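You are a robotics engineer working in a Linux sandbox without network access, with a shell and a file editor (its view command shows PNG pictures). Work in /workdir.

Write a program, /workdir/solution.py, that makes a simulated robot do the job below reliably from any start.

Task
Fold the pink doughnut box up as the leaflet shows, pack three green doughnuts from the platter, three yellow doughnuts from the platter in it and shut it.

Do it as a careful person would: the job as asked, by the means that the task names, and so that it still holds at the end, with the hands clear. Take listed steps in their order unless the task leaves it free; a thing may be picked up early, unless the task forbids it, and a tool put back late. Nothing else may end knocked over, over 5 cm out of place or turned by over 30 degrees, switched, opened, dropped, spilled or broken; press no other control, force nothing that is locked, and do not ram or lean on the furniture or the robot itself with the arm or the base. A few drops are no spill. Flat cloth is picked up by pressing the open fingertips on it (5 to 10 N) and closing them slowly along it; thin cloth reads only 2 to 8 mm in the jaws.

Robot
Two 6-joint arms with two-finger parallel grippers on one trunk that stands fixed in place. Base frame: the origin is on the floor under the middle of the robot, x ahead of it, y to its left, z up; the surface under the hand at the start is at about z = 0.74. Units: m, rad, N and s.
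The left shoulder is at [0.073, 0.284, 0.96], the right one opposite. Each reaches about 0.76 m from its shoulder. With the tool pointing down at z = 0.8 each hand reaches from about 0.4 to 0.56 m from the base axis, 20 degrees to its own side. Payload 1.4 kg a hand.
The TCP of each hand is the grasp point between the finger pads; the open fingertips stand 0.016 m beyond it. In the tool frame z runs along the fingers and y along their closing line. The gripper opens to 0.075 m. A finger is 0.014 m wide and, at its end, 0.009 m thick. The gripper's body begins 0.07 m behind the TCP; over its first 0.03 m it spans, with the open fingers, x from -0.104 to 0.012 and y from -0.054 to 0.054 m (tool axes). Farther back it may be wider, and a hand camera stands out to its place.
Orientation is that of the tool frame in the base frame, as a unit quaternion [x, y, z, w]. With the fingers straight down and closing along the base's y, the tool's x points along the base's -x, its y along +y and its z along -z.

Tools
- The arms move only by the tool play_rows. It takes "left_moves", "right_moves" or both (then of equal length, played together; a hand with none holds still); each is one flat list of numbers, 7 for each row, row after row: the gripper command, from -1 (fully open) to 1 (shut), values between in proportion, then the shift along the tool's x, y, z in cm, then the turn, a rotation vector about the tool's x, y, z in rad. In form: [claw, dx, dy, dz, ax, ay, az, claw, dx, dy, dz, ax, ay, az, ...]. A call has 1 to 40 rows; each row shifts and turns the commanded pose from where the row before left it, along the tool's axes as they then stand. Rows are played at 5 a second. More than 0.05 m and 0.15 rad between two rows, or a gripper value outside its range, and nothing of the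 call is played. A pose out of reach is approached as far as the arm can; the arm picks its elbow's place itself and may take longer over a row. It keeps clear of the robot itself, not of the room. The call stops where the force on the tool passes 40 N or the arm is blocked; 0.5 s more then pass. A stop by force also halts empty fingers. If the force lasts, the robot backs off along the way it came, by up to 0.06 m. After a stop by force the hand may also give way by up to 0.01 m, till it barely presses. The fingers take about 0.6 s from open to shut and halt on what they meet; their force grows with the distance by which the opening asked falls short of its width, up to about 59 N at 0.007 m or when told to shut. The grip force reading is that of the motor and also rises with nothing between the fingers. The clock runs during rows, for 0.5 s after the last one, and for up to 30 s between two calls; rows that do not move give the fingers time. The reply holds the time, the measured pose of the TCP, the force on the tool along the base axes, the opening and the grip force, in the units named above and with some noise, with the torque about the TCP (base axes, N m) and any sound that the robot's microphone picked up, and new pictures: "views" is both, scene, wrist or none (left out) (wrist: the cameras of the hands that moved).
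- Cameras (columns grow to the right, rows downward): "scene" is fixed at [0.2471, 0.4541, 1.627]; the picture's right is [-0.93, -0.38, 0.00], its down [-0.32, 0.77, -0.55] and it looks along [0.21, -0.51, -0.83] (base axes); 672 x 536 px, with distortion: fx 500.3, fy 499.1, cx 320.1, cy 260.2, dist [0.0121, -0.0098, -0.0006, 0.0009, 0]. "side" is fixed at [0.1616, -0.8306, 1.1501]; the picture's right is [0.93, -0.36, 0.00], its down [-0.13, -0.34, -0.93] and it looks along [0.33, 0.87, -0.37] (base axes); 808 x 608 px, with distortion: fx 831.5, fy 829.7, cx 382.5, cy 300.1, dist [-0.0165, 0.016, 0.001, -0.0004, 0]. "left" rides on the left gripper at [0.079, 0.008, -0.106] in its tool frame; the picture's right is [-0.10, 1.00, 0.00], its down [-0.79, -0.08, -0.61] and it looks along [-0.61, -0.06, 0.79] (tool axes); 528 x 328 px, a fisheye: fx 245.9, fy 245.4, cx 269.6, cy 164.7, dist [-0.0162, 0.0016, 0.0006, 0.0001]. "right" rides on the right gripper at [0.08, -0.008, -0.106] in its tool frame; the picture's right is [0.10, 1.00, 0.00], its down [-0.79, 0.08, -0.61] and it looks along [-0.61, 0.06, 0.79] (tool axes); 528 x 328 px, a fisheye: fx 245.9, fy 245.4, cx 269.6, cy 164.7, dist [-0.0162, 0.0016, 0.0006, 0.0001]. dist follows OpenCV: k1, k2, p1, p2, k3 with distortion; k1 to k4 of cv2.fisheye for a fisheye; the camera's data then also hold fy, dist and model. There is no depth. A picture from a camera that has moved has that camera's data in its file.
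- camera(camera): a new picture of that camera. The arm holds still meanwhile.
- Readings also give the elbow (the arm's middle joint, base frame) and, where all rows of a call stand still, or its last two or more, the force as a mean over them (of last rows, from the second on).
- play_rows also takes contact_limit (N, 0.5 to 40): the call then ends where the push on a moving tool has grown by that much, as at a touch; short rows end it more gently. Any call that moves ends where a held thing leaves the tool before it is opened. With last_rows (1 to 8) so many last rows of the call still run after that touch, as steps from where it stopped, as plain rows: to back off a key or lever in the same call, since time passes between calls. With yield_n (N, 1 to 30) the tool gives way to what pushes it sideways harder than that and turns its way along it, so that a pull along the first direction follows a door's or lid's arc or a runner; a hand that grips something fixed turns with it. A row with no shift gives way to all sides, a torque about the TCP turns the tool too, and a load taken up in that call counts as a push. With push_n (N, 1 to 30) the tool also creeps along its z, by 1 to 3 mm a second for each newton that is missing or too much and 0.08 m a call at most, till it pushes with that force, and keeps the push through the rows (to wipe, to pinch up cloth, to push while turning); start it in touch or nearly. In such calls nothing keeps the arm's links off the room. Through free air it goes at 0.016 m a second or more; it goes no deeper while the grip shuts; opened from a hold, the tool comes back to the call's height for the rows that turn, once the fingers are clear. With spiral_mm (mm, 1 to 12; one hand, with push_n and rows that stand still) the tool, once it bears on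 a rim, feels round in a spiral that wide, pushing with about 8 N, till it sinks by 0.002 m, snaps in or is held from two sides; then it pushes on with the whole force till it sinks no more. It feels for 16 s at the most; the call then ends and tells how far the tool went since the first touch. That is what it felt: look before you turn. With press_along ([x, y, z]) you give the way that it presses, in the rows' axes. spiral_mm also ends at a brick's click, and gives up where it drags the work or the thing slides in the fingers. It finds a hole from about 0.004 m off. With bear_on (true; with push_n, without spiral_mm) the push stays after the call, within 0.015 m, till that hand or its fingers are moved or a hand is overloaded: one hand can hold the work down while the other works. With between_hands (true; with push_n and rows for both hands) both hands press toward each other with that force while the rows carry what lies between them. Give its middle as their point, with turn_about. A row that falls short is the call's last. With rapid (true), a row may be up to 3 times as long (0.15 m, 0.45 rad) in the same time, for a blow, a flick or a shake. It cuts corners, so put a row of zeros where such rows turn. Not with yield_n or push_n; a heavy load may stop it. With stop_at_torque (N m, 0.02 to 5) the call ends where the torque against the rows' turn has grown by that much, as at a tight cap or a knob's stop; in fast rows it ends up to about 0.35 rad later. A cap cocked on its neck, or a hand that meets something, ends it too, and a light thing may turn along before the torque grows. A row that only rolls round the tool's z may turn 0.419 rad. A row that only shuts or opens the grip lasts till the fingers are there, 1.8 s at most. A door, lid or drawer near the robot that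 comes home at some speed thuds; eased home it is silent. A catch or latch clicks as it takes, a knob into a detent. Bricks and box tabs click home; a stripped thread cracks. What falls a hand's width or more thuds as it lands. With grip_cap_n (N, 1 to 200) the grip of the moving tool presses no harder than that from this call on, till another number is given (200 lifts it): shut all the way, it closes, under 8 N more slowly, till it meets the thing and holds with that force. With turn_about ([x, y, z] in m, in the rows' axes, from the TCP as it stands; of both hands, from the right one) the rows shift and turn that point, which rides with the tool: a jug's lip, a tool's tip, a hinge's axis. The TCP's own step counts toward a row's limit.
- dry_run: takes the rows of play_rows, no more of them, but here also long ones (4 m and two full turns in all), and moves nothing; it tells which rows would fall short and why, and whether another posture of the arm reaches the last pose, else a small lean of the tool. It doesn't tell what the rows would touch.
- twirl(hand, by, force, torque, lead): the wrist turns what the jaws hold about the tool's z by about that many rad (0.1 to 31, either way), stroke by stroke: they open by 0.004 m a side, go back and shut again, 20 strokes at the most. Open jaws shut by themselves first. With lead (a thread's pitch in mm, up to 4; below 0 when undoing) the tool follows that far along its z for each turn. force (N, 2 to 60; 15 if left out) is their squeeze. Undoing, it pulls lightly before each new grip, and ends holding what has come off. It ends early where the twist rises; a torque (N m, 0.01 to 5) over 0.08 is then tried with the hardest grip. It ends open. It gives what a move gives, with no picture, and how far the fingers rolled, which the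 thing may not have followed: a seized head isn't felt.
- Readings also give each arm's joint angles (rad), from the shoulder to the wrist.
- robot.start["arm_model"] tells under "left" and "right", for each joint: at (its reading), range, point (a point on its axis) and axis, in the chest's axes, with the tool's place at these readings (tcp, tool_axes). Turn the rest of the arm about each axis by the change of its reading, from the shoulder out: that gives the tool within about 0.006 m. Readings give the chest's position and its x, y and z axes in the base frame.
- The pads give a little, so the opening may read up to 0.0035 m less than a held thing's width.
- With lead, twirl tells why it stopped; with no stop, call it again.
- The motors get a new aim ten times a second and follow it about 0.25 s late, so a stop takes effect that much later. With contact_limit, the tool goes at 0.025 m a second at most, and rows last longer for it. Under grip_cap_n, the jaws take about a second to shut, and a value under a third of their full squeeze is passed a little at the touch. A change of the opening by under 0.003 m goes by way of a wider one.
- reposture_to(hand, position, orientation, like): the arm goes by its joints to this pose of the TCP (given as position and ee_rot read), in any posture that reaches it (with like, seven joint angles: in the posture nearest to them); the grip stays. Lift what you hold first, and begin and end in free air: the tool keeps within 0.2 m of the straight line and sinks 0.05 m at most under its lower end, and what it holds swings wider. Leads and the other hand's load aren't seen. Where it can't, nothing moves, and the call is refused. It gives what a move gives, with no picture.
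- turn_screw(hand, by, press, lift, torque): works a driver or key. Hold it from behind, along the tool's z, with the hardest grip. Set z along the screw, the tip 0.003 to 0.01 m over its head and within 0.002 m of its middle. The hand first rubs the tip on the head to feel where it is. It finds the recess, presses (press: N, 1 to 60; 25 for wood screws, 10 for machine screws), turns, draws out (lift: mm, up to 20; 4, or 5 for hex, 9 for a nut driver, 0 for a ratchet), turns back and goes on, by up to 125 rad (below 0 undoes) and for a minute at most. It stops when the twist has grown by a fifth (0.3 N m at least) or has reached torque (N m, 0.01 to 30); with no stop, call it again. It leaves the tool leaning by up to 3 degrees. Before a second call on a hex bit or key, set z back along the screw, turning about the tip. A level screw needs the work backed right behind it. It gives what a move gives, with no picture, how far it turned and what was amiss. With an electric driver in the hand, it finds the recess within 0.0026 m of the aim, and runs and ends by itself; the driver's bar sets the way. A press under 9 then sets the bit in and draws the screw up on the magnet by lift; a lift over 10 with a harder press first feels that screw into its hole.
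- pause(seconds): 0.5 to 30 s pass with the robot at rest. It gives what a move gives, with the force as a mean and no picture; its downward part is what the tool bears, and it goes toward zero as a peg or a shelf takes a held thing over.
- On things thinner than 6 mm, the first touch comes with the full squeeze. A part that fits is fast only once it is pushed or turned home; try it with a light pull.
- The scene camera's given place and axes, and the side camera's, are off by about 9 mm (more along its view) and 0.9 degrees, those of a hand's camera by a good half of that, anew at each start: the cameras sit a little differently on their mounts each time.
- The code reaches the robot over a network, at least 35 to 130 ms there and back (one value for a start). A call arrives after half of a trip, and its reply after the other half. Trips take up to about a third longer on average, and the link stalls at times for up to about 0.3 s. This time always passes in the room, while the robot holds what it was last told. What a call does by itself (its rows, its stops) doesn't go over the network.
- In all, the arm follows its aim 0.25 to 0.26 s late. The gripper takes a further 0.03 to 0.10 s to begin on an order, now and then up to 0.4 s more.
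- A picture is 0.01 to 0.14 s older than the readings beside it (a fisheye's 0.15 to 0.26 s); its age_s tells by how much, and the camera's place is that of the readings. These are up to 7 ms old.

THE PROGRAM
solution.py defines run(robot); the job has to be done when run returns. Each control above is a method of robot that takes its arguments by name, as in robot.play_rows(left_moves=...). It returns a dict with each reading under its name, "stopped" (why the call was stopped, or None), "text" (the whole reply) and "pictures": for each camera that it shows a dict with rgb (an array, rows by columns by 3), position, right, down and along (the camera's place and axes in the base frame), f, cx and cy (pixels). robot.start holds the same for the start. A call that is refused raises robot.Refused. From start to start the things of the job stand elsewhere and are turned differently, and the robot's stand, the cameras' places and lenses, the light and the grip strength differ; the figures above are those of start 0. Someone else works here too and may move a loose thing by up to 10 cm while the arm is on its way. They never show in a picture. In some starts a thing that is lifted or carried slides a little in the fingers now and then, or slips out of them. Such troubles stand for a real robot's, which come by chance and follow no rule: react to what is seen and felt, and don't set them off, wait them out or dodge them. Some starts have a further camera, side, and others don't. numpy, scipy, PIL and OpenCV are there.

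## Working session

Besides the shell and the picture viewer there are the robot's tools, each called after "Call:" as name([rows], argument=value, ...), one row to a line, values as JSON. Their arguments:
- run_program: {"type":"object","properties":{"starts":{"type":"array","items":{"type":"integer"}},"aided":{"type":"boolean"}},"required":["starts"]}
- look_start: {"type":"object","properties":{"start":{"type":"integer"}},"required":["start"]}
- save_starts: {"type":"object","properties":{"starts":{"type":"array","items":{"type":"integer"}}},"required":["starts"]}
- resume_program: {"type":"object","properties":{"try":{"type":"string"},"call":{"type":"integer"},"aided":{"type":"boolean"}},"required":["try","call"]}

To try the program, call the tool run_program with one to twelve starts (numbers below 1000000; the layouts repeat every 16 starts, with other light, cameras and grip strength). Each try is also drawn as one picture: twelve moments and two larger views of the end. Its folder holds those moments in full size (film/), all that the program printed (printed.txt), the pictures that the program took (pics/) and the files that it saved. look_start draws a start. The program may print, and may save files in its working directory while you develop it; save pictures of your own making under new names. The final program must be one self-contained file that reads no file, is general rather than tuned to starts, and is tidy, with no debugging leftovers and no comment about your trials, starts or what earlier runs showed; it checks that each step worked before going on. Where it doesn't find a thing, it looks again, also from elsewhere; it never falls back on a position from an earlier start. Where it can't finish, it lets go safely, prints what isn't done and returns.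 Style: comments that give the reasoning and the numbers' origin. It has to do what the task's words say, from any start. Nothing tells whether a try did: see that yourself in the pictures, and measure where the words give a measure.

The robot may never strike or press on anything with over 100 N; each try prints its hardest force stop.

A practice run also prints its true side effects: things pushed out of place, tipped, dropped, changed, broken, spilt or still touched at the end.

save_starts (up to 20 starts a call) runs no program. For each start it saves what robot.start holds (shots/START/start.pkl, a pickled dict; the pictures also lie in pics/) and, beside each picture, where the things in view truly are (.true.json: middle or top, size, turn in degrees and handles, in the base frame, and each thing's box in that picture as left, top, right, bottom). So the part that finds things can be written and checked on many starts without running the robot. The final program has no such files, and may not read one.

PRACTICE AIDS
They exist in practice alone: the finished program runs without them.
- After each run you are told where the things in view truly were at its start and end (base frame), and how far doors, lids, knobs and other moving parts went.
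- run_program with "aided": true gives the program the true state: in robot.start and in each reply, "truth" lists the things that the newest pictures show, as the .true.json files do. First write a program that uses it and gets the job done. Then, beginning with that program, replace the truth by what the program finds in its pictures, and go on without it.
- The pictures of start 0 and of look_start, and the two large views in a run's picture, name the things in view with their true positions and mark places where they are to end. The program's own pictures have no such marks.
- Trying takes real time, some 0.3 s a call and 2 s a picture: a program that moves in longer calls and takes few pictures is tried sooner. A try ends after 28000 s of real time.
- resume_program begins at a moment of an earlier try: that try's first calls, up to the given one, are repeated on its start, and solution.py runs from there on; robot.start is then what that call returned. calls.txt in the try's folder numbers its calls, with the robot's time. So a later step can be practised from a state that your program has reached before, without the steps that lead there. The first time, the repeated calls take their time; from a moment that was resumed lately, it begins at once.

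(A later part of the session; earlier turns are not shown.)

```bash
cd /workdir; cat src/g_flap.py src/i_pack.py
```

```text
# ----------------------------------------------------------------------------- folding a flap that lies on the table
# A crease springs back fully from up to 14.5 degrees. Bent farther and held for some seconds, it keeps 0.645 of the
# rest, so a panel that is to stand by itself must be bent to about 150 degrees. Bending takes 0.28 N m on the short
# creases and 0.42 N m on the long ones, far more than the blank's weight holds down: each stroke presses on the table too.

YIELD = 14.5


def kept(top):
    return 0.645 * (top - YIELD)


class Crease:
    """A hinge as seen along its axis, at one spot: `out` points along the unfolded panel, `up` to where it folds."""

    def __init__(self, box, name, along=0.0, side=1):
        panel = PANELS[name]
        frame = box.frames()[panel.parent]
        self.angle, self.length, self.side = box.angle[name], panel.length, side
        self.origin = apply(frame, panel.hinge + along * panel.axis)
        self.out, self.up, self.axis = (frame[:3, :3] @ v for v in (panel.out, UP, panel.axis))

    def point(self, out, up):
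        return self.origin + out * self.out + up * self.up

    def turned(self, angle, along, off=0.0):
        """The point of the panel, folded by `angle`, that lies `along` from the hinge and `off` over its middle."""
        return self.point(along * cos(angle) - off * sin(angle), along * sin(angle) + off * cos(angle))

    def hand(self, roll):
        """Jaws across the hinge; a positive roll raises the outer finger. `side` tells which finger that is."""
        y = self.side * self.out
        return rot(np.radians(roll) * self.axis) @ np.array([np.cross(y, -self.up), y, -self.up]).T

    def by_inner(self, p, roll, width):
        return placed(p, self.hand(roll), (0, -self.side * width / 2, 0.015))

    def by_outer(self, p, roll, width, depth=0.0):
        return placed(p, self.hand(roll), (0, self.side * width / 2, 0.015 - depth))


def pitched(T, point, degrees):
    """The pose leaned about the jaws' closing line."""
    return turn_about(point, T[:3, 1], np.radians(degrees)) @ T


def pick(arm, options, plan):
    option, margin = arm.choose(options, plan)
    if margin < -0.005:
        raise Failed("a stroke is out of reach")
    return option


def pinch_steps(c, pitch, press, error=np.zeros(3)):
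    """The inner finger presses the card down behind the hinge, the outer one squeezes the cut edge,
    and the hand rolls about the inner tip, so that friction lifts the edge to 44 degrees."""
    start = max(0, c.angle)
    rise, run = c.length * sin(start), c.length * cos(start)
    inset = min(0.021, 0.069 - run) - error @ c.out

    def step(inset, roll, width, force, ask, at, push=0.0, lift=0.0):
        p = c.point(-inset, CARD / 2 + lift + max(0, 0.007 * sin(roll))) + error - (error @ c.out) * c.out
        # Leaning a little puts the pads' corners on the card, which hold best.
        T = pose(0.007 * sin(pitch) * UP) @ pitched(c.by_inner(p, roll, width), p, pitch)
        return Step(T, ask, -force * c.up - push * c.out, p + at * c.out)

    wide, width = min(OPEN, inset + run + 0.008), inset + run - 0.002
    down = [step(inset, -2.5, wide, force, wide, wide / 2, lift=lift) for force, lift in ((0, 0.06), (0, 0.008), (3, 0), (8, 0))]
    grab = [step(inset, -2.5, wide, force, wide, wide / 2) for force in (press / 2 + 4, press - 2, press)]
    grab.append(step(width - run, -2.5, width, press, 0, 0.4 * width))
    lift = []
    for angle in np.arange(start + 4, 45, 4):
        width -= 0.0005
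        height, span = c.length * sin(angle) - CARD, np.hypot(width, rise)
        inset = np.sqrt(span ** 2 - height ** 2) - c.length * cos(angle)
        roll = np.degrees(np.arcsin(height / span) - np.arctan2(rise, width))
        late = np.interp(angle, (24, 44), (0, 1))
        force, moment = press * (1 - 0.15 * late), 0.4 * min(1, (angle - start) / 15) * (1 - 0.4 * late)
        lift.append(step(inset, roll, width, force, 0, -0.004 - moment / force, 3 * cos(roll) ** 4 * (1 - late)))
    wide = min(OPEN, width + 0.02)
    away = [step(inset, roll, wide, 4, wide, 0), step(inset, 0.7 * roll, wide, 0, wide, 0, lift=0.02),
            step(inset + 0.02, 0, wide, 0, wide, 0, lift=0.075),
            step(0.14, 0, wide, 0, wide, 0, lift=0.075)]  # only a slanting view shows how high the edge stays
    return down, grab, lift, away


def pinch(rig, name, k, along=0.0):
    """Lift a flat flap's edge enough to get a finger under it. Friction barely does it, so each try differs a little."""
    arm = rig.left
    shift, pitch, press = ((0, 9, 18), (0, 12, 18), (0.015, 9, 19), (-0.015, 12, 17), (0, 6, 19))[k % 5]

    def plan(side, **more):
        return pinch_steps(Crease(rig.box, name, along + shift, side), pitch, press, **more)

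    side = pick(arm, (1, -1) if k % 4 < 2 else (-1, 1), lambda side: [plan(side)[0][-1], plan(side)[2][-1]])
    rig.approach(arm, plan(side)[0][0])
    down = plan(side)[0]
    done = rig.move(arm, down[:2], pace=0.02) and rig.move(arm, down[2:], pace=0.005)
    # Friction holds the tips where they landed, so go on from there.
    _, grab, lift, away = plan(side, error=(arm.tips() - apply(down[-1].T, (0, 0, 0.015))) * done)
    done = done and rig.move(arm, grab, pace=0.02, rest=2, grip_cap_n=11) and rig.move(arm, lift[:1], pace=0.02)
    done = done and rig.move(arm, lift[1:], pace=0.02, rest=8, grip_cap_n=18)
    if done:
        rig.withdraw(arm, away, grip_cap_n=200)
    else:
        rig.let_go(arm)
    rig.look(arm, {name: (0, 30)})


def fold_steps(c, top, via, drag, to, inside):
    """The jaws close on a flap whose edge is up, which raises it to 90 degrees, and the hand rolls on with it to `top`.
    The box rides along: by the motion `via` first, then by `drag` towards the robot, and in the end it is left at `to`.
    The table bears the hand's push `inside` the hinge."""
    roll = -3 if c.angle < 30 else 0
    depth = min(0.018, c.length * sin(c.angle) - (0 if c.angle < 22 else 0.004))  # of the edge up the outer finger
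    force = 0.28 / inside

    def step(angle, roll, width, ask, force=0.0, moment=0.28, off=(0, 0)):
        p = c.turned(angle, c.length, -CARD / 2) + off[0] * c.out + off[1] * c.up
        return Step(c.by_outer(p, roll, width, depth), ask, -force * c.up, c.point(-moment / max(force, 1), 0))

    def clamped(angle, force, moment):
        shift = pose((-drag * np.interp(angle, (96, top - 8), (0, 1)), 0, 0))
        return step(angle, angle - 90, CARD, 0, force, moment).moved(shift @ via)

    width = min(0.062, (CARD + depth * cos(c.angle - roll)) / sin(c.angle - roll))
    wide = min(OPEN, width + 0.016)
    close = [step(c.angle, roll, wide, wide, off=(0.008, 0.06)), step(c.angle, roll, wide, wide, off=(0.008, 0.004)),
             step(c.angle, roll, wide, wide, force * (c.angle < 22), 0, (0.008, 0))]
    for w in np.linspace(width, CARD, max(1, int((width - CARD) / 0.0033)) + 1):
        angle = roll + np.degrees(np.arctan2(depth, w) + np.arcsin(min(1, CARD / np.hypot(w, depth))))
        # Ask for just so much less as gives the squeeze that bends the crease (8400 N a metre).
        close.append(step(angle, roll, w, max(0, w - min(0.007, 0.55 / np.hypot(w, depth) / 8400)), force))
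    close[-1].width = 0
    # Past 138 degrees a side's ears meet the blank, which takes more.
    bend = [clamped(a, force, 0.28 + 0.005 * max(0, a - 138)) for a in np.linspace(90, top, 2 + int((top - 90) / 5))]
    rest = kept(top) + 2
    away = [clamped(a, force / 2, 0.1) for a in np.linspace(top, max(rest, 88), 2 + int((top - 88) / 6))[1:]]
    away += [s.moved(to) for s in (step(max(rest, 88), max(rest, 88) - 90, CARD, 0), step(rest, 0, 0.03, 0.03, off=(0.013, 0.002)),
                                   step(rest, 0, 0.03, 0.03, off=(0.013, 0.07)))]
    return close, bend, away


def fold(rig, name, top, via=None, to=None, along=0.0):
    arm = rig.left
    # An edge that is barely up gives the jaws too little to hold while they bend: the first stroke only raises it.
    if rig.box.angle[name] < 27:
        top, via, to = 90, None, None

    def plan(side, drag):
        box = rig.box
        c, there = Crease(box, name, along, side), box.motion(box.place if via is None else via)
        overhang = rig.room.front + 0.02 - (apply(there, c.origin)[0] - drag)
        return fold_steps(c, top, there, drag, box.motion(box.place if to is None else to), max(0.08, overhang))

    # Rolled towards the robot, the wrist only reaches close to it: there the box has to come along.
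    for drag in np.arange(0, 0.2, 0.01):
        side, margin = arm.choose((1, -1), lambda side: plan(side, drag)[0][2:3] + plan(side, drag)[1][::-3][::-1])
        if margin > 0.05:
            break
    else:
        raise Failed(f"the {name} is out of reach")
    rig.approach(arm, plan(side, drag)[0][0])
    close, bend, away = plan(side, drag)
    if rig.move(arm, close[1:3]) and rig.squeeze(arm, close[3:], pace=0.02, rest=1) and arm.holds_card():
        rig.withdraw(arm, away, rig.move(arm, bend, pace=0.02, rest=40))
        # Pressed on the blank, a side's ears are bent back a little.
        ears = {ear: -15 for ear in HINGES if PANELS[ear].parent == name and top > 138}
        rig.box = rig.box.copy(to, {name: kept(top), **ears})
    else:
        rig.let_go(arm)
    rig.look(arm, {name: (0, 100)})


def slide(rig, shift):
    """Drag the flat blank under the open fingertips, which grip it better (0.6) than the table does (0.35)."""
    def plan(yaw):
        R, p = hand_down(rig.box.yaw + yaw), apply(rig.box.T, (0, 0.05, CARD))  # the blank's centre of weight
        press, pull = -6 * UP, 2.3 * unit(shift)
        end = 1.3 * shift + 0.008 * unit(shift)  # the tips creep over the card as well
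        way = ((0.07 * UP, 0 * UP), (0.008 * UP, 0 * UP), (0, press), (0, press + pull), (end, press + pull), (end, press),
               (end + 0.004 * UP, 0 * UP), (end + 0.07 * UP, 0 * UP))
        return [Step(placed(p + d, R), 0.06, force, p + d) for d, force in way]

    yaw = pick(rig.left, (0, 90, -90), plan)
    rig.approach(rig.left, plan(yaw)[0])
    steps = plan(yaw)
    rig.withdraw(rig.left, steps[-2:], rig.move(rig.left, steps[1:-2]))
    rig.box.place[:2] += shift[:2]
    rig.look(rig.left)


def carry(rig, place, tolerance=0.015, by=None):
    """Pull the box to that place by a side that stands; this also sets that side upright."""
    arm, goal = rig.left, on_table(*place, rig.box.z)

    def plan(option):
        name, side = option
        c, there = Crease(rig.box, name, 0, side), rig.box.motion(place)
        leans = 0.04 * cos(c.angle)

        def step(ask, out=0.0, up=0.0):
            return Step(placed(c.point(out, c.length - 0.022 + up), c.hand(0)), ask)

        return ([step(0.04, leans, 0.06), step(0.04, leans), step(0, leans), step(0, leans / 2), step(0)],
                [step(0, up=0.002), step(0, up=0.002).moved(there), step(0).moved(there)],
                [s.moved(there) for s in (step(0.04, leans / 2), step(0.04, leans), step(0.04, leans, 0.06))])

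    def attempt(_):
        # Upright and nearer than 0.27 m, the hand would come too close to the robot's body.
        options = [(name, side) for name in ([by] if by else ["far side", "near side"]) for side in (1, -1)
                   if rig.box.angle[name] > 60 and min(part[0].T[0, 3] for part in plan((name, side))) > 0.27]
        if not options:
            return slide(rig, goal[:3, 3] - rig.box.T[:3, 3])
        option = pick(arm, options, lambda option: [part[-1] for part in plan(option)])
        rig.approach(arm, plan(option)[0][0])
        take, pull, away = plan(option)
        if rig.move(arm, take[1:], rest=1) and arm.holds_card() and rig.move(arm, pull):
            rig.withdraw(arm, away)
            rig.shift_box(rig.box.copy(place))
            righted.append(option[0])
        else:
            rig.let_go(arm)
        rig.look(arm)

    righted = [None]
    until(lambda: gap(rig.box.T, goal) < tolerance * (1 + 0.5 * (len(righted) - 1)) and by in righted, attempt, 5,
          "the box could not be moved to where it is worked on")


# ----------------------------------------------------------------------------- packing
# Two rows of three, clear of the wings and the flap that come down along the walls. The corners come first:
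# they are the hardest to get the fingers into.

SLOTS = [(0.065, 0.035), (-0.065, 0.035), (0.065, -0.031), (-0.065, -0.031), (0, 0.035), (0, -0.031)]
WANTED = {"green": 3, "yellow": 3}
GRIP = (0, 0, 0.009)  # of the tool, at a doughnut's middle: the pads then hold it at its widest


def over_doughnut(place, R, lift, width=None):
    return Step(placed(place + lift * UP, R, GRIP), width)


def packed(rig):
    """The doughnuts that lie inside the walls."""
    return [d for d in rig.doughnuts if (np.abs(apply(inv(rig.box.T), d.place)[:2]) < (0.109, 0.075)).all()]


def missing(among):
    return {colour: count - sum(d.colour == colour for d in among) for colour, count in WANTED.items()}


def survey(rig):
    """Look for the doughnuts to the right of the box, and farther afield till all are found."""
    def attempt(k):
        arm, x, y = spots[k]
        rig.park(rig.left if arm is rig.right else rig.right)
        rig.goto(arm, rig.lookout(arm, np.array([x, y, 0]), 60 if arm is rig.right else -60, 0.21), picture=True)
        rig.see_doughnuts(rig.view(arm))

    x, y = rig.box.place[:2]
    u, v = (x - 0.02, y - 0.34) if rig.room.platter is None else rig.room.platter[:2, 3]
    spots = [(rig.right, u, v + shift) for shift in (-0.06, 0.05, 0.16, -0.17)] + [(rig.left, x, y + shift) for shift in (0, -0.1, 0.1)]
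    until(lambda: max(missing(rig.doughnuts).values()) <= 0, attempt, len(spots), "not all doughnuts were found")


def holds(rig, arm, place, width, pitch, others):
    """The best way to stand round a doughnut at that place with the hand so pitched: (clearance, orientation) or None."""
    hand, ways = hand_points(width), []
    for yaw in range(-180, 180, 15):
        T = placed(place, hand_down(yaw, pitch, yaw), GRIP)
        # The robot keeps the wrist, 0.16 m behind the fingers, 0.225 m or more before its body's axis.
        if apply(T, (0, 0, -0.16))[0] > 0.225 and all(gap(T, other) > 0.05 for other in rig.failed_grips):
            points = apply(T, hand)
            # A finger on the other side of the rim would grip the platter too.
            rim = rig.room.inside_rim(points[points[:, 2] < place[2] + 0.004]) * np.sign(rig.room.inside_rim(place))
            gaps = [rig.box.clearance(points[points[:, 2] > place[2]]).min(), rim.min()]
            ways.append((min(gaps + [d.clearance(points).min() for d in others]), T[:3, :3]))
    for clearance, R in sorted(ways, key=lambda way: -way[0])[:14]:
        if arm.margin([over_doughnut(place, R, lift) for lift in (0, 0.075)]) > 0.04:
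            return clearance, R
    return None


def free_slot(rig, others):
    """The first slot that is not taken, shifted a little away from doughnuts that crowd it."""
    grid = np.stack(np.meshgrid(np.linspace(-0.07, 0.07, 71), np.linspace(-0.034, 0.042, 39), [MIDDLE]), -1).reshape(-1, 3)
    room = np.min([np.linalg.norm(apply(rig.box.T, grid) - d.place, axis=1) for d in others] + [np.ones(len(grid))], axis=0)
    for allowed in (0.012, 1):
        for slot in SLOTS:
            off = np.linalg.norm(grid[:, :2] - slot, axis=1) + 10 * np.maximum(0, 0.06 - room)
            if off.min() < allowed and room[off.argmin()] > 0.055:
                return grid[off.argmin()]
    return None


def plan_move(rig):
    """Which arm takes which doughnut to which slot, with what pitch and orientation of the hand at its place."""
    inside = packed(rig)
    lacking = missing(inside)
    loose = [d for d in rig.doughnuts if d not in inside and lacking[d.colour] > 0]
    slot = free_slot(rig, inside)
    if slot is None:
        # One lies across two slots: put that right first.
        loose = [max(inside, key=lambda d: np.linalg.norm(apply(inv(rig.box.T), d.place)[:2] - SLOTS, axis=1).min())]
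        slot = free_slot(rig, [d for d in inside if d not in loose])
        if slot is None:
            raise Failed("the doughnuts in the box leave no room")
    # The hand must lean alike at both ends, or the doughnut would be set down askew.
    plans = []
    for arm in (rig.right, rig.left):
        for pitch in (0, 10, 20, 30):
            there = holds(rig, arm, apply(rig.box.T, slot), 0.064, pitch, [d for d in inside if d not in loose])
            for d in sorted(loose, key=lambda d: -np.linalg.norm(d.place - arm.points[0])) if there else ():
                here = holds(rig, arm, d.place, 0.07, pitch, [other for other in rig.doughnuts if other is not d])
                if here:
                    plans.append((min(here[0], there[0], 0.004) - pitch * 1e-5, arm, d, slot, pitch, here[1]))
                    if here[0] > 0.002:
                        break
        # The left arm is calibrated less well over the platter, so it only stands in.
        if plans and max(plan[0] for plan in plans) > -0.008:
            break
    if not plans:
        raise Failed("a doughnut is out of reach")
    return max(plans, key=lambda plan: plan[0])[1:]


def pick_up(rig, arm, doughnut, R):
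    """Returns the place it was taken from, or None."""
    rig.goto(arm, over_doughnut(doughnut.place, R, 0.075, 0.07), picture=True)
    rig.see_doughnuts(rig.view(arm))
    near = [d for d in rig.doughnuts if d.colour == doughnut.colour and np.linalg.norm(d.place - doughnut.place) < 0.015]
    if not near:
        raise Again
    place = near[0].place
    done = rig.move(arm, [over_doughnut(place, R, 0.03)], pace=0.02) and rig.move(arm, [over_doughnut(place, R, 0)], pace=0.008, rest=1)
    # 6 N hold it without denting it.
    if done and rig.move(arm, [over_doughnut(place, R, 0, 0)], rest=6, grip_cap_n=6) and arm.holds_doughnut():
        rig.doughnuts.remove(near[0])
        rig.move(arm, [over_doughnut(place, R, 0.075)], pace=0.02)
        return place
    rig.failed_grips.append(over_doughnut(place, R, 0).T)
    return None


def over_slot(rig, arm, slot, pitch):
    """Carry the doughnut over its slot, wherever the box now is. Returns place and orientation, or None."""
    for _ in range(3):
        way = holds(rig, arm, apply(rig.box.T, slot), 0.064, pitch, packed(rig))
        if way is None or not arm.holds_doughnut():
            break
        with suppress(Again):
            rig.approach(arm, over_doughnut(apply(rig.box.T, slot), way[1], 0.075, 0))
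            return apply(rig.box.T, slot), way[1]
    return None


def pack_one(rig):
    arm, doughnut, slot, pitch, R = plan_move(rig)
    rig.park(rig.left if arm is rig.right else rig.right)
    origin = pick_up(rig, arm, doughnut, R)
    if origin is not None:
        goal = over_slot(rig, arm, slot, pitch)
        if goal is None and arm.holds_doughnut():
            goal = origin, R
            rig.goto(arm, over_doughnut(*goal, 0.075, 0))
        if arm.holds_doughnut() and rig.move(arm, [over_doughnut(*goal, 0.06), over_doughnut(*goal, 0.025)]):
            rig.move(arm, [over_doughnut(*goal, -0.001)], pace=0.006, rest=1)
    T = arm.pose()
    rig.move(arm, [Step(T, 0.064)], rest=3, grip_cap_n=200)
    rig.move(arm, [Step(pose((0, 0, max(0.0, rig.box.z + 0.1 - T[2, 3]))) @ T)], pace=0.015, picture=True)
    rig.see_doughnuts(rig.view(arm))


def pack(rig):
    def attempt(_):
        station = stations(rig.room)["packing"]
        if gap(rig.box.T, on_table(*station, rig.box.z)) > (0.05 if packed(rig) else 0.025):
            rig.park(rig.right)
            carry(rig, station, 0.02)
        survey(rig)
        if not done():
            pack_one(rig)

    def done():
        return max(missing(packed(rig)).values()) <= 0

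    until(done, attempt, 20, "not all doughnuts are in the box")
```

```bash
cd /workdir; cat src/h_tray.py
```

```text
# ----------------------------------------------------------------------------- ears and walls

def pin(rig, arm, spot, lean, yaw, towards, push=(0, 0, 0)):
    """Bring the shut fingers over that spot of the bottom. Returns the steps that hold it down with 13 N, and those back."""
    def plan():
        box = rig.box
        R, p = hand_down(box.yaw + yaw, lean, box.yaw + towards), apply(box.T, (*spot, CARD + 0.001 + 0.009 * sin(lean)))
        return [Step(placed(p - 0.11 * R[:, 2], R), 0), Step(placed(p + 0.006 * UP, R))] + [
            Step(placed(p, R), None, force, p) for force in (-6 * UP, -9 * UP, box.T[:3, :3] @ push - 13 * UP)]

    rig.approach(arm, plan()[0])
    return plan()[1:], plan()[2::-1]


def behind_front(box, x, y, z, lean, push=0.0):
    """The right hand's shut fingers, leaning in over the platter, with their tips' leading edge at that point of the box."""
    R = hand_down(box.yaw, lean, box.yaw + 90)
    return Step(placed(apply(box.T, (x, y, z)), R, (0, 0.0085, 0.015)), 0, push * box.T[:3, 1])


def brace(rig, x):
    """Set the right hand's fingers against the front wall, so that the box can't slide or spin that way.
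    Returns the steps that take them away."""
    rig.approach(rig.right, behind_front(rig.box, x, -0.11, 0.09, 35))
    rig.move(rig.right, [behind_front(rig.box, x, y, 0.042, 35) for y in (-0.095, -0.0835)])
    return [behind_front(rig.box, x, -0.1, 0.045, 35), behind_front(rig.box, x, -0.15, 0.11, 35)]


def twist_steps(box, name, side, top, lean, sink=0.0):
    """Grip an ear from above and turn it about its upright crease, while its side leans by `lean`.
    The hand presses down and inwards, so that the table's friction keeps the box from turning along."""
    panel = PANELS[name]
    sx, sy = np.sign(panel.hinge[0]), panel.out[1]
    start, stands, rest = max(-8, box.angle[name]), box.angle[panel.parent], kept(top) + 4
    # On the far back ear the fingers' fin points to the crease, and would meet the side at 137 degrees: lean it away.
    pitch, along = (-15, 0.121) if name == "far back ear" else (0, 0.117)

    def step(angle, lean, ask, force=0.0, lift=0.0, inside=0.055):
        frame = box.copy(angles={name: angle, panel.parent: lean}).frames()[name]
        p = apply(frame, (sx * (0.132 + lift - sink), sy * along, CARD / 2))
        y, z = side * frame[:3, 2], -sx * frame[:3, 0]
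        T = pitched(placed(p, np.array([np.cross(y, z), y, z]).T), p, pitch)
        return Step(T, ask, -force * UP, apply(box.T, (sx * 0.106, sy * (0.079 - inside), 0)))

    wide = 0.035 + 0.05 * sin(start - box.angle[name])
    take = [step(start, stands, wide, lift=0.058), step(start, stands, wide), step(start, stands, 0)]
    turn = [step(start, lean, 0, 4)] + [step(a, lean, 0, 8) for a in np.linspace(start, top, max(3, int((top - start) / 6.3)))]
    away = [step(rest + (top - rest) * f, lean, 0, 2.4 + 4 * f, inside=0.055 * f * f) for f in np.linspace(1, 0, 10)[1:]]
    away += [step(rest, stands, 0), step(rest, stands, 0.025), step(rest, stands, 0.025, lift=0.063)]
    return take, turn, away


def twist(rig, name, top, prop=None):
    """`prop` is where along the front wall the right hand braces the box meanwhile."""
    arm = rig.left

    def plan(side, **more):
        return twist_steps(rig.box, name, side, top, lean, **more)

    # A side that leans outwards presses its ear's foot on the blank less, and suits the wrist on the far side.
    for lean in (88,) if "back" in name else (79, 82, 85) if "far" in name else (83,):
        side, margin = arm.choose((1, -1), lambda side: plan(side)[0][1:2] + plan(side)[1][::-5][::-1])
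        if margin > 0.06:
            break
    if margin < -0.005:
        raise Failed(f"the {name} is out of reach")
    rig.approach(arm, plan(side)[0][0])
    take, _, _ = plan(side)
    box = rig.box
    free = None if prop is None else brace(rig, prop)
    rig.box = box
    if rig.move(arm, take, rest=3) and arm.holds_card():
        _, turn, away = plan(side, sink=(inv(take[-1].T) @ arm.pose())[2, 3])
        rig.withdraw(arm, away, rig.move(arm, turn, pace=0.02, rest=24))
        rig.box.angle[name] = kept(top)
    else:
        rig.let_go(arm)
    rig.look(arm, {name: (-30, 100)})
    if free:
        rig.move(rig.right, free)


def tilt_steps(box, side, top):
    """Take the tray by its near front ear and rock it forwards, so that the table bends the front wall up."""
    c, near = Crease(box, "front wall", 0, side), Crease(box, "near side")
    p, foot = apply(box.T, (-0.075, -0.079, 0.0265)), c.point(0, -CARD / 2)
    under = p - UP * (p[2] - foot[2])

    def step(angle, ask, force=0.0, moment=0.0, lift=0.0):
        T = turn_about(foot, c.axis, -np.radians(angle)) @ placed(p + lift * UP, c.hand(0))
        return Step(T, ask, -force * UP, under + c.out * moment / max(force, 1))

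    take = [step(0, 0.04, lift=0.061), step(0, 0.04), step(0, 0)]
    rock = [step(a, 0, 7, 0.47 * min(1, a / YIELD)) for a in np.linspace(0, top, 2 + int(top / 4))]
    away = [step(a, 0, 3.5, 0.47 * np.interp(a, (kept(top), top), (0.1, 0.6))) for a in np.linspace(top, 0, 8)[1:]]
    # A side rests anywhere within some 10 degrees: leave this one upright.
    upright = turn_about(near.origin, near.axis, np.radians(9)) @ take[-1].T
    away += [step(0, 0, lift=0.002), Step(upright, 0, -4 * UP, p), Step(upright, 0, -4 * UP, p), Step(upright, 0.025),
             step(0, 0.025, lift=0.061)]
    return take, rock, away


def tilt(rig, top=55):
    arm = rig.left
    side = pick(arm, (1, -1), lambda side: tilt_steps(rig.box, side, top)[1][::7])
    rig.approach(arm, tilt_steps(rig.box, side, top)[0][0])
    take, rock, away = tilt_steps(rig.box, side, top)
    if rig.move(arm, take, rest=3) and arm.holds_card():
        rig.withdraw(arm, away, rig.move(arm, rock, pace=0.02, rest=15))
        rig.box.angle["front wall"] = kept(top)
    else:
        rig.let_go(arm)
    rig.look(arm, {"front wall": (0, 45)})


ROLLED = {"front wall": 90, "wall top": 80, "inner wall": 100}
SPRUNG = {"front wall": 52, "wall top": 54, "inner wall": 60}  # what the creases keep if the tabs don't hold


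def inner_end(c, pitch, p, roll, width, inward=0.0, down=0.0, back=0.0):
    """The middle of the inner finger's end is at p and pushes so."""
    T = placed(p, c.hand(roll), (0, -c.side * (width / 2 + 0.0045), 0.0115))
    return Step(pitched(T, p, pitch) @ pose((0, 0, -back)), width, -inward * c.out - down * c.up, p)


def over_steps(c, pitch):
    """One finger pushes the front wall upright, and its flap on over the ears, which are the fulcrum."""
    def wall(angle, width, push=0.0, off=0.0, back=0.0):
        roll = np.interp(angle, (45, 85), (-22, -10))
        p = c.turned(angle, 0.101, -CARD / 2) + (0.005 + off - 0.009 * sin(22 + roll)) * c.out - 0.007 * c.up
        return inner_end(c, pitch, p, roll, width, push, 0.3 * push, back)

    up = [wall(c.angle, 0, off=0.012, back=0.06), wall(c.angle, 0, off=0.012)]
    up += [wall(a, 0 if a < 72 else 0.06, np.interp(a, (c.angle, 60, 90), (0, 4, 4.2))) for a in np.linspace(c.angle, 90, 12)]
    # The finger's end is round, 6 mm in radius. It slips unless its force stays within 20 degrees of the flap's normal.
    over = []
    for a in np.linspace(0, 91, 14):
        p = c.point(np.interp(a, (60, 90), (-0.002, 0.003)) - 0.045 * sin(a) + 0.0062 * cos(a), 0.049 + 0.045 * cos(a) + 0.0062 * sin(a))
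        way, force = a + np.interp(a, (60, 75), (8, 18)), 8.9 * np.interp(a, (0, 25, 70, 90), (0.5, 1, 1.05, 1.1))
        over.append(inner_end(c, pitch, p, np.interp(a, (0, 90), (-10, -20)), 0.06, force * cos(way), force * sin(way)))
    return [up, over[:7], over[7:11], over[11:]]


def again_steps(c, pitch):
    """The outer finger pushes a wall that has sprung back upright again, while the inner one passes over its flap."""
    def wall(angle, width, push=0.0, off=0.0, back=0.0):
        p = c.turned(angle, 0.038, -CARD / 2 - off)
        T = pitched(c.by_outer(p, np.interp(angle, (50, 90), (-38, -25)), width), p, pitch) @ pose((0, 0, -back))
        return Step(T, width, push * unit(c.turned(angle, 0.038) - p), p)

    return [[wall(50, OPEN, off=0.01, back=0.06), wall(50, OPEN, off=0.01)]
            + [wall(a, OPEN, (a - 50) / 6) for a in range(50, 91, 5)] + [wall(90, 0.05, 4)]]


def down_steps(c, pitch):
    """The jaws close, with the outer finger outside the wall, as the inner one presses the flap down."""
    steps = []
    for a in np.linspace(8, 66, 9):
        run = 0.039 * cos(a) + 0.0062 * sin(a)
        p = c.point(np.interp(a, (8, 30, 60, 85), (-0.006, -0.004, -0.004, -0.007)) - run, 0.0485 - 0.039 * sin(a) + 0.0062 * cos(a))
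        roll = np.interp(a, (8, 55), (-20, 0))
        width = (0.0085 + run) / cos(roll) - 0.0045 + np.interp(a, (8, 25), (0.004, -0.0005))
        steps.append(inner_end(c, pitch, p, roll, width, np.interp(a, (8, 30, 60), (-3, -2, 3)), np.interp(a, (8, 20, 40, 85), (11, 12, 9, 3))))
        if len(steps) > 1 and abs(width - steps[-2].width) < 0.0032:
            steps[-1].width = steps[-2].width
    return [steps[:2], steps[2:], [astride(c, pitch, 0.024, 0.01, inwards=0.008), astride(c, pitch, 0.011, 0.008)]]


def astride(c, pitch, width, z, down=0.0, inwards=0.0):
    """The jaws on both sides of the doubled wall, with the tips at the height z."""
    p = c.point(-0.0035 - inwards, z)
    return Step(pitched(placed(p, c.hand(0)), p, pitch), width, -down * c.up, p)


def latch(rig, c, pitch, clicks):
    """The tabs now stand on the bottom, and drop into their slots only where the doubled wall is 9.5 to 10.5 mm thick.
    So squeeze it to about that low down, then drag its inner half down with a light grip; a little tighter each round."""
    arm, strokes = rig.right, []
    for low, high in ((0.0092, 0.009), (0.0086, 0.0085), (0.008, 0.009), (0.0074, 0.008)):
        strokes += [[astride(c, pitch, 0.014, 0.007), astride(c, pitch, low, 0.007)],
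                    [astride(c, pitch, 0.016, 0.007), astride(c, pitch, 0.016, 0.023), astride(c, pitch, high, 0.023)],
                    [astride(c, pitch, high, z, down) for z, down in ((0.023, 10), (0.016, 16), (0.008, 18))]]
    for stroke in strokes:
        if rig.clicks < clicks:
            rig.squeeze(arm, stroke, rest=5)
    z = max(0.012, arm.tips()[2] - rig.box.z)
    if not rig.squeeze(arm, [astride(c, pitch, None, z), astride(c, pitch, 0.03, z), astride(c, pitch, 0.03, 0.12)], pace=0.02):
        rig.let_go(arm)


def roll(rig, clicks):
    """Roll the front wall over the ears; `clicks` will have been heard once its tabs are home."""
    arm = rig.right
    first = again_steps if rig.box.angle["wall top"] > 30 else over_steps

    def plan(side, pitch):
        c = Crease(rig.box, "front wall", 0, side)
        return first(c, pitch) + down_steps(c, pitch)

    side, pitch = pick(arm, [(side, pitch) for side in (1, -1) for pitch in (0, 10, -10)], lambda option: sum(plan(*option), [])[1::6])
    press, free = pin(rig, rig.left, (0, 0.05), 35, -90, -90, push=(0, -3, 0))
    rig.move(rig.left, press)
    try:
        rig.approach(arm, plan(side, pitch)[0][0])
        # The pauses between the parts let the arm, which trails its rows, and the creases catch up.
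        parts = plan(side, pitch)
        while parts and rig.squeeze(arm, parts[0], rest=1):
            parts.pop(0)
    finally:
        rig.move(rig.left, free)
    if len(parts) < 2:
        latch(rig, Crease(rig.box, "front wall", 0, side), pitch, clicks)
    else:
        rig.let_go(arm)
    rig.park(arm)
    # Once its flap is creased, the wall either stands doubled or has sprung back; its own angle tells which.
    creased = len(parts) < 6
    if creased:
        rig.box.angle.update(ROLLED)
    rig.goto(rig.left, rig.lookout(rig.left, apply(rig.box.T, (0, -0.06, 0))), picture=True)
    rig.look(rig.left, {"front wall": (20, 92)})
    if creased and rig.box.angle["front wall"] < 80:
        rig.box.angle.update(SPRUNG)


def seat(rig):
    """Press on the doubled wall, so that the tabs go right home."""
    def plan():
        R, p = hand_down(rig.box.yaw, 10, rig.box.yaw + 90), apply(rig.box.T, (0, -0.079, 0.0525))
        return [Step(placed(p + 0.05 * UP, R), 0), Step(placed(p + 0.005 * UP, R)), Step(placed(p, R), None, -12 * UP, p)]

    rig.approach(rig.right, plan()[0])
    steps = plan()
    rig.move(rig.right, steps[1:], rest=5)
    rig.withdraw(rig.right, steps[1::-1])


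# ----------------------------------------------------------------------------- back wall and lid

def lift_steps(box, top):
    """Take the lid by its standing flap and swing it up, keeping it taut: the crease farthest from the hand yields."""
    def step(angle, ask, force=0.0, pull=0.0, lift=0.0):
        c = Crease(box.copy(angles={"back wall": angle}), "lid flap", 0.03)
        T = turn_about(c.origin, c.axis, np.radians(-3 * angle / top)) @ placed(c.point(0, 0.018 + lift), c.hand(0))
        return Step(T, ask, force * c.up + pull * c.out, c.origin)

    start, rest = box.angle["back wall"], kept(top)
    return ([step(start, 0.04, lift=0.06), step(start, 0.04), step(start, 0)],
            [step(a, 0, 2.1 * min(1, (a - start) / YIELD), 5) for a in np.linspace(start, top, 10)],
            [step(rest + 8, 0, 1, 3), step(rest, 0), step(rest, 0.04), step(rest, 0.04, lift=0.06)])


def lift_back(rig, press):
    """The right hand plays `press` only once the jaws have shut, since they jolt the box."""
    arm = rig.left
    rig.approach(arm, lift_steps(rig.box, 52)[0][0])
    take, swing, away = lift_steps(rig.box, 52)
    if rig.move(arm, take, rest=3) and arm.holds_card() and rig.move(rig.right, press):
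        rig.withdraw(arm, away, rig.move(arm, swing, rest=20))
        rig.box.angle["back wall"] = 17
    else:
        rig.let_go(arm)
    rig.look(arm, {"back wall": (0, 35)}, drift=0.003)


def shove(box, wall, lid, depth, moment=0.0, off=0.0, lift=0.0):
    """The shut fingers' flank, set upright, pushes level against the lid's end from behind; the tips are `depth` below it."""
    end = Crease(box.copy(angles={"back wall": wall, "lid": lid}), "lid flap").point(0.0015, -0.0015)
    y = box.T[:3, 1]
    T = placed(end + (lift - depth) * UP + off * y, Crease(box, "back wall").hand(-22), (0, -0.009, 0.015))
    return Step(T, 0, -moment / (end[2] - box.z) * y, end)


def raise_back(rig):
    """Push the back wall upright and hold it there; it then keeps about half of that."""
    arm, box, start = rig.left, rig.box, rig.box.angle["back wall"]
    rig.goto(arm, shove(box, start, 0, 0.026, off=0.02, lift=0.09))
    steps = [shove(box, start, 0, 0.026, off=0.02)]
    steps += [shove(box, a, 0, np.interp(a, (16, 60), (0.026, 0.018)), np.interp(a, (start, start + 30), (0, 0.42)))
              for a in np.linspace(start, 90, 12)]
    done = rig.move(arm, steps + [shove(box, 90, 10, 0.018, 0.4)], rest=25)
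    away = [shove(box, a, 0, 0.018, np.interp(a, (55, 90), (0, 0.15))) for a in (85, 70, 55, 45)]
    rig.withdraw(arm, away + [shove(box, 45, 0, 0.018, lift=0.09)], done)
    rig.box.angle["back wall"] = 45
    rig.look(arm, {"back wall": (0, 65)}, drift=0.004)


def on_lid(box, lid, moment, drag=0.0, lift=0.0):
    """The shut fingers' tips push on the lid well short of its end, where they can't buckle it, with the back wall upright."""
    c = Crease(box.copy(angles={"back wall": 90, "lid": lid}), "lid flap")
    short = np.interp(lid, (0, 35), (0.022, 0.036))
    p = c.point(-short, -0.0015)
    T = placed(p + lift * UP, Crease(box, "back wall").hand(-22), (0, np.interp(lid, (63, 73), (-0.008, 0.008)), 0.0155))
    return Step(T, 0, moment / (0.152 - short) * (c.up - drag * c.out), p)


def shut(rig):
    """The left hand brings back wall and lid over while the right one holds the box, then tucks the flap in behind the wall."""
    left, right = rig.left, rig.right
    free = brace(rig, 0)
    box, wall = rig.box, rig.box.angle["back wall"]
    if wall < 75:
        lid = 0 if box.angle["lid"] < 12 else min(box.angle["lid"], 25)
        begin = [shove(box, wall - 5, lid, 0.03, off=0.02, lift=lift) for lift in (0.1, 0)]
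        begin += [shove(box, a, lid, 0.022, np.interp(a, (wall, 90), (0, 0.2))) for a in np.linspace(wall, 90, 5)]
    else:
        lid = min(box.angle["lid"], 60) - 8
        begin = [on_lid(box, lid, 0, lift=lift) for lift in (0.1, 0)]

    def over(first, last):
        return [on_lid(box, a, np.interp(a, (0, 14), (0.15, 0.42)), 0.5 * (a < 42)) for a in range(first, last + 1, 4) if a > lid]

    def play(arm, steps, rest):
        # A wing or the flap that has landed on a wall keeps the hand back by more than its usual centimetre.
        return not steps or rig.move(arm, steps, rest=rest) and np.linalg.norm(arm.pose()[:3, 3] - steps[-1].T[:3, 3]) < 0.022

    strokes = ((left, begin[1:], 1), (left, over(4, 20), 1), (left, over(24, 40), 1), (left, over(44, 56), 1),
               (right, [behind_front(box, 0, y, z, 45) for y, z in ((-0.1, 0.045), (-0.105, 0.08))], 0),
               (left, over(60, 68), 10),
               (right, [behind_front(box, 0, -0.075, 0.078, 45, 1), behind_front(box, 0, -0.064, 0.076, 45, 3)], 3),
               (left, [on_lid(box, a, 0.42) for a in (72, 76, 80)], 3),
               (right, [behind_front(box, 0, y, z, 45) for y, z in ((-0.09, 0.08), (-0.16, 0.12))], 0),
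               (left, [on_lid(box, 85, 0.42), on_lid(box, 90, 0.5), on_lid(box, 90, 1.1, -0.2)], 50))
    if rig.goto(left, begin[0]) and all(play(*stroke) for stroke in strokes):
        rig.move(left, [on_lid(box, 90, 0.5), on_lid(box, 90, 0), on_lid(box, 90, 0, lift=0.01)])
        rig.withdraw(left, [on_lid(box, 90, 0, lift=0.14)])
    else:
        rig.move(right, free[1:])
        back = [Step(step.T) for step in (begin + over(4, 88))[::-1]]
        rig.withdraw(left, back, finished=False)
    rig.box.angle.update({"back wall": 90, "lid": 90})
```

```bash
cd /workdir; cat src/j_job.py src/z_run.py; cat build.sh; ls exp; cat runs/095_start1008/printed.txt; tail -30 runs/095_start1008/calls.txt | cut -c1-200
```

```text
# ----------------------------------------------------------------------------- the job
# The left arm does most of the folding. Its wrist and the robot's body leave each stroke only a narrow range of places,
# so the box is moved between them; the table's edge, the leaflet and the platter shift those places.

def prepare(rig):
    def attempt(_):
        views = rig.calibrate()
        rig.room = views and Room(views, rig.box)

    until(lambda: rig.room and rig.room.front, attempt, 3, "the flat box or the table's edge was not found")
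    survey(rig)
    middle = np.median([d.place for d in rig.doughnuts], axis=0)
    rig.room.add_platter(sorted(rig.doughnuts, key=lambda d: np.linalg.norm(d.place - middle))[:6])
    rig.park(rig.right)


def stand_up(rig, name, top, least, station=None, along=0.0, **more):
    """Fold a flap that lies flat, taking it `along` from its middle, till it stands by itself at `least` degrees or more."""
    def attempt(_):
        if station is not None:
            carry(rig, station, 0.022)
        else:
            # The outer finger needs the table under it, the hand must keep clear of the robot's body,
            # and right of y = 0.08 the left arm does not reach.
            c = Crease(rig.box, name)
            dx = max(rig.room.front + 0.005 - c.point(0.069, 0)[0], 0.265 - c.point(0.026, 0)[0])
            shift = np.maximum((dx, 0.08 - rig.box.place[1], 0), 0)
            if shift.max() > 0.01 and strokes[-3:] != [slide] * 3:
                slide(rig, shift)
                return strokes.append(slide)
        # A finger gets under an edge at about 15 degrees; where it has just failed to, the edge must come up farther.
        if rig.box.angle[name] < (22 if strokes[-1] is fold else 13):
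            pinch(rig, name, strokes.count(pinch), along)
            strokes.append(pinch)
        else:
            fold(rig, name, top, along=along, **more)
            strokes.append(fold)

    strokes = [None]
    until(lambda: rig.box.angle[name] >= least, attempt, 24, f"the {name} does not stand")


def turn_in(rig, name, least, station, **more):
    def attempt(k):
        carry(rig, station)
        twist(rig, name, 146 + 2 * k, **more)

    until(lambda: rig.box.angle[name] >= least, attempt, 5, f"the {name} is not turned in")


def stations(room):
    """Where the box lies for each kind of stroke."""
    # The flat front reaches 0.19 m towards the platter, the half raised one 0.15 m.
    y, close = max(0.28, room.platter_y + 0.215), max(0.17, room.platter_y + 0.115)
    roll_y = max(0.19, room.platter_y + 0.14)
    # Work on the near side keeps clear of the robot's body from x = 0.392 on, and presses on the table 0.106 m from the middle.
    near = max(np.clip(room.back - 0.15, 0.392, 0.405), room.front + 0.125)
    # The whole front wall must bear on the table while it is rocked on, or the tray spins.
    outwards = max(0, room.front + 0.118 - 0.365)
    tilt = (0.365 + outwards, max(y + 0.01, 0.29 + 0.7 * outwards), 0)
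    # A tray that overhangs the table's edge tips up at a finger's touch; farther out, it must come nearer to the right arm.
    inboard = max(0, room.front + 0.105 - 0.37)
    return {"side": (min(0.405, room.back - 0.165), y, 0),
            "near front ear": (near, y, 0), "far front ear": tilt, "tilt": tilt,
            "roll": (0.37 - 1.5 * (roll_y - 0.19), roll_y, 0),
            "near back ear": (near, close, 0), "far back ear": (min(near, 0.405), close, 0),
            "near wing": (max(near, room.front + 0.18), close, 0), "far wing": (0.38, 0.25, 0),
            "back wall": (0.37, max(0.14, room.platter_y + 0.11), 0),
            "packing": (0.37 + inboard, max(0.14 - inboard, room.platter_y + 0.11), 0)}


def fold_sides(rig):
    at = stations(rig.room)
    # The near one first: later the wrist would hit the far one.
    stand_up(rig, "near side", 152, 83, via=at["side"], to=at["side"])
    stand_up(rig, "far side", 152, 83, at["side"], via=at["near front ear"], to=at["near front ear"])


def fold_front_ears(rig):
    for name in ("near front ear", "far front ear"):
        turn_in(rig, name, 72, stations(rig.room)[name])


def lift_front(rig):
    def attempt(_):
        carry(rig, stations(rig.room)["tilt"])
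        tilt(rig)

    until(lambda: rig.box.angle["front wall"] > 18, attempt, 6, "the front wall is not raised")


def roll_front(rig):
    def attempt(_):
        rig.park(rig.right)
        carry(rig, stations(rig.room)["roll"], by=None if rig.box.angle["wall top"] else "far side")
        roll(rig, clicks)
        if rig.clicks < clicks and rig.box.angle["front wall"] > 80:
            rig.park(rig.left)
            seat(rig)

    clicks = rig.clicks + 2
    until(lambda: rig.clicks >= clicks, attempt, 5, "the front wall's tabs have not clicked home")
    rig.park(rig.right)
    held = {**ROLLED, **dict.fromkeys(["near side", "far side", "near front ear", "far front ear"], 90)}
    rig.box, rig.locked = rig.box.copy(angles=held), set(held)


def fold_back_ears(rig):
    """Below 80 degrees an ear's foot stands so far out on the back wall that it wedges it."""
    for name, prop in (("near back ear", 0.03), ("far back ear", -0.03)):
        turn_in(rig, name, 81, stations(rig.room)[name], prop=prop)
    rig.park(rig.right)


WING, FLAP = 145, 128


def crease_lid(rig):
    """Wings and flap can only be got at while the lid lies flat. Left at about 85 and 75 degrees, they still
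    find their way in (a wing at 82 may land on its wall), and then press on the walls hard enough to keep the lid shut."""
    at = stations(rig.room)
    stand_up(rig, "near wing", WING, 82, at["near wing"])
    stand_up(rig, "far wing", WING, 82, at["far wing"])
    # Off the middle, or the gripper's body would bend the far wing out again.
    stand_up(rig, "lid flap", FLAP, 68, at["far wing"], along=-0.035)


def fold_back(rig):
    def attempt(_):
        carry(rig, stations(rig.room)["back wall"], 0.02)
        rig.goto(rig.left, lift_steps(rig.box, 52)[0][0])
        press, free = pin(rig, rig.right, (-0.04, 0), 28, 0, 90)
        try:
            if rig.box.angle["back wall"] < 12:
                lift_back(rig, press)
            if rig.box.angle["back wall"] >= 12 and rig.move(rig.right, press):
                raise_back(rig)
        finally:
            rig.withdraw(rig.right, free, finished=False)

    until(lambda: rig.box.angle["back wall"] > 33, attempt, 4, "the back wall is not raised")


def shut_lid(rig):
    def attempt(_):
        if rig.box.angle["back wall"] < 60:
            carry(rig, stations(rig.room)["packing"], 0.05)
        shut(rig)
        rig.park(rig.right)
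        # Give the lid time to spring open, if it is going to.
        rig.take(rig.robot.pause(seconds=8))
        rig.look(rig.left, {"lid": (10, 95)}, instead={"back wall": 45, "lid": 20})

    def done():
        # A picture tells better whether the lid is level than how its two creases share the turn.
        return rig.box.angle["back wall"] > 80 and rig.box.angle["back wall"] + rig.box.angle["lid"] > 173

    until(done, attempt, 4, "the lid does not stay shut")


STEPS = (("finding the box and the doughnuts", prepare), ("folding the sides up", fold_sides),
         ("turning the front ears in", fold_front_ears), ("raising the front wall", lift_front),
         ("rolling the front wall over the ears", roll_front), ("turning the back ears in", fold_back_ears),
         ("creasing the lid's wings and flap", crease_lid), ("raising the back wall", fold_back),
         ("packing the doughnuts", pack), ("shutting the lid", shut_lid))


def run(robot):
    rig = Rig(robot)
    for k, (_, step) in enumerate(STEPS):
        try:
            step(rig)
        except Exception as trouble:  # whatever it is, the hands must not stay on the box
            print(f"Stopped: {trouble}. Not done: {', '.join(name for name, _ in STEPS[k:])}.")
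            for arm in (rig.left, rig.right):
                if arm.tips()[2] < TABLE + 0.08:
                    rig.let_go(arm)
            break
    else:
        print("The box is folded, holds three green and three yellow doughnuts, and is shut.")
    rig.park(rig.right)
    rig.park(rig.left)
#!/bin/bash
# build.sh exp.py -> solution.py with debug layer ; build.sh -> final
cd /workdir
if [ -n "$1" ]; then cat src/[a-y]_*.py dev/dbg.py $1 > solution.py; else cat src/[a-z]_*.py > solution.py; fi
python3 -m py_compile solution.py
cal.py
common.py
common8.py
e1.py
e10.py
e2.py
e3.py
e4.py
e5.py
e6.py
e7.py
e8.py
e9.py
old_common.py
x.py
y.py
z.py
Stopped: a stroke is out of reach. Not done: packing the doughnuts, shutting the lid.
258 1030.3 s play_rows
259 1033.7 s play_rows
260 1035.2 s play_rows
261 1043.4 s play_rows
262 1045.8 s play_rows
263 1047.7 s play_rows
264 1049.1 s play_rows
265 1051.8 s play_rows
266 1060.4 s play_rows
267 1061.8 s play_rows
268 1063.5 s play_rows
269 1066.7 s play_rows
270 1068.2 s play_rows
271 1074.2 s play_rows
272 1076.5 s play_rows
273 1078.4 s play_rows
274 1079.8 s play_rows
275 1082.5 s play_rows
276 1088.3 s play_rows
277 1089.8 s play_rows
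278 1091.4 s play_rows
279 1094.5 s play_rows
280 1095.9 s play_rows
281 1100.7 s play_rows
282 1107.0 s play_rows
283 1108.7 s play_rows
284 1110.5 s play_rows
285 1112.0 s play_rows
286 1114.9 s play_rows
287 1117.3 s play_rows
```

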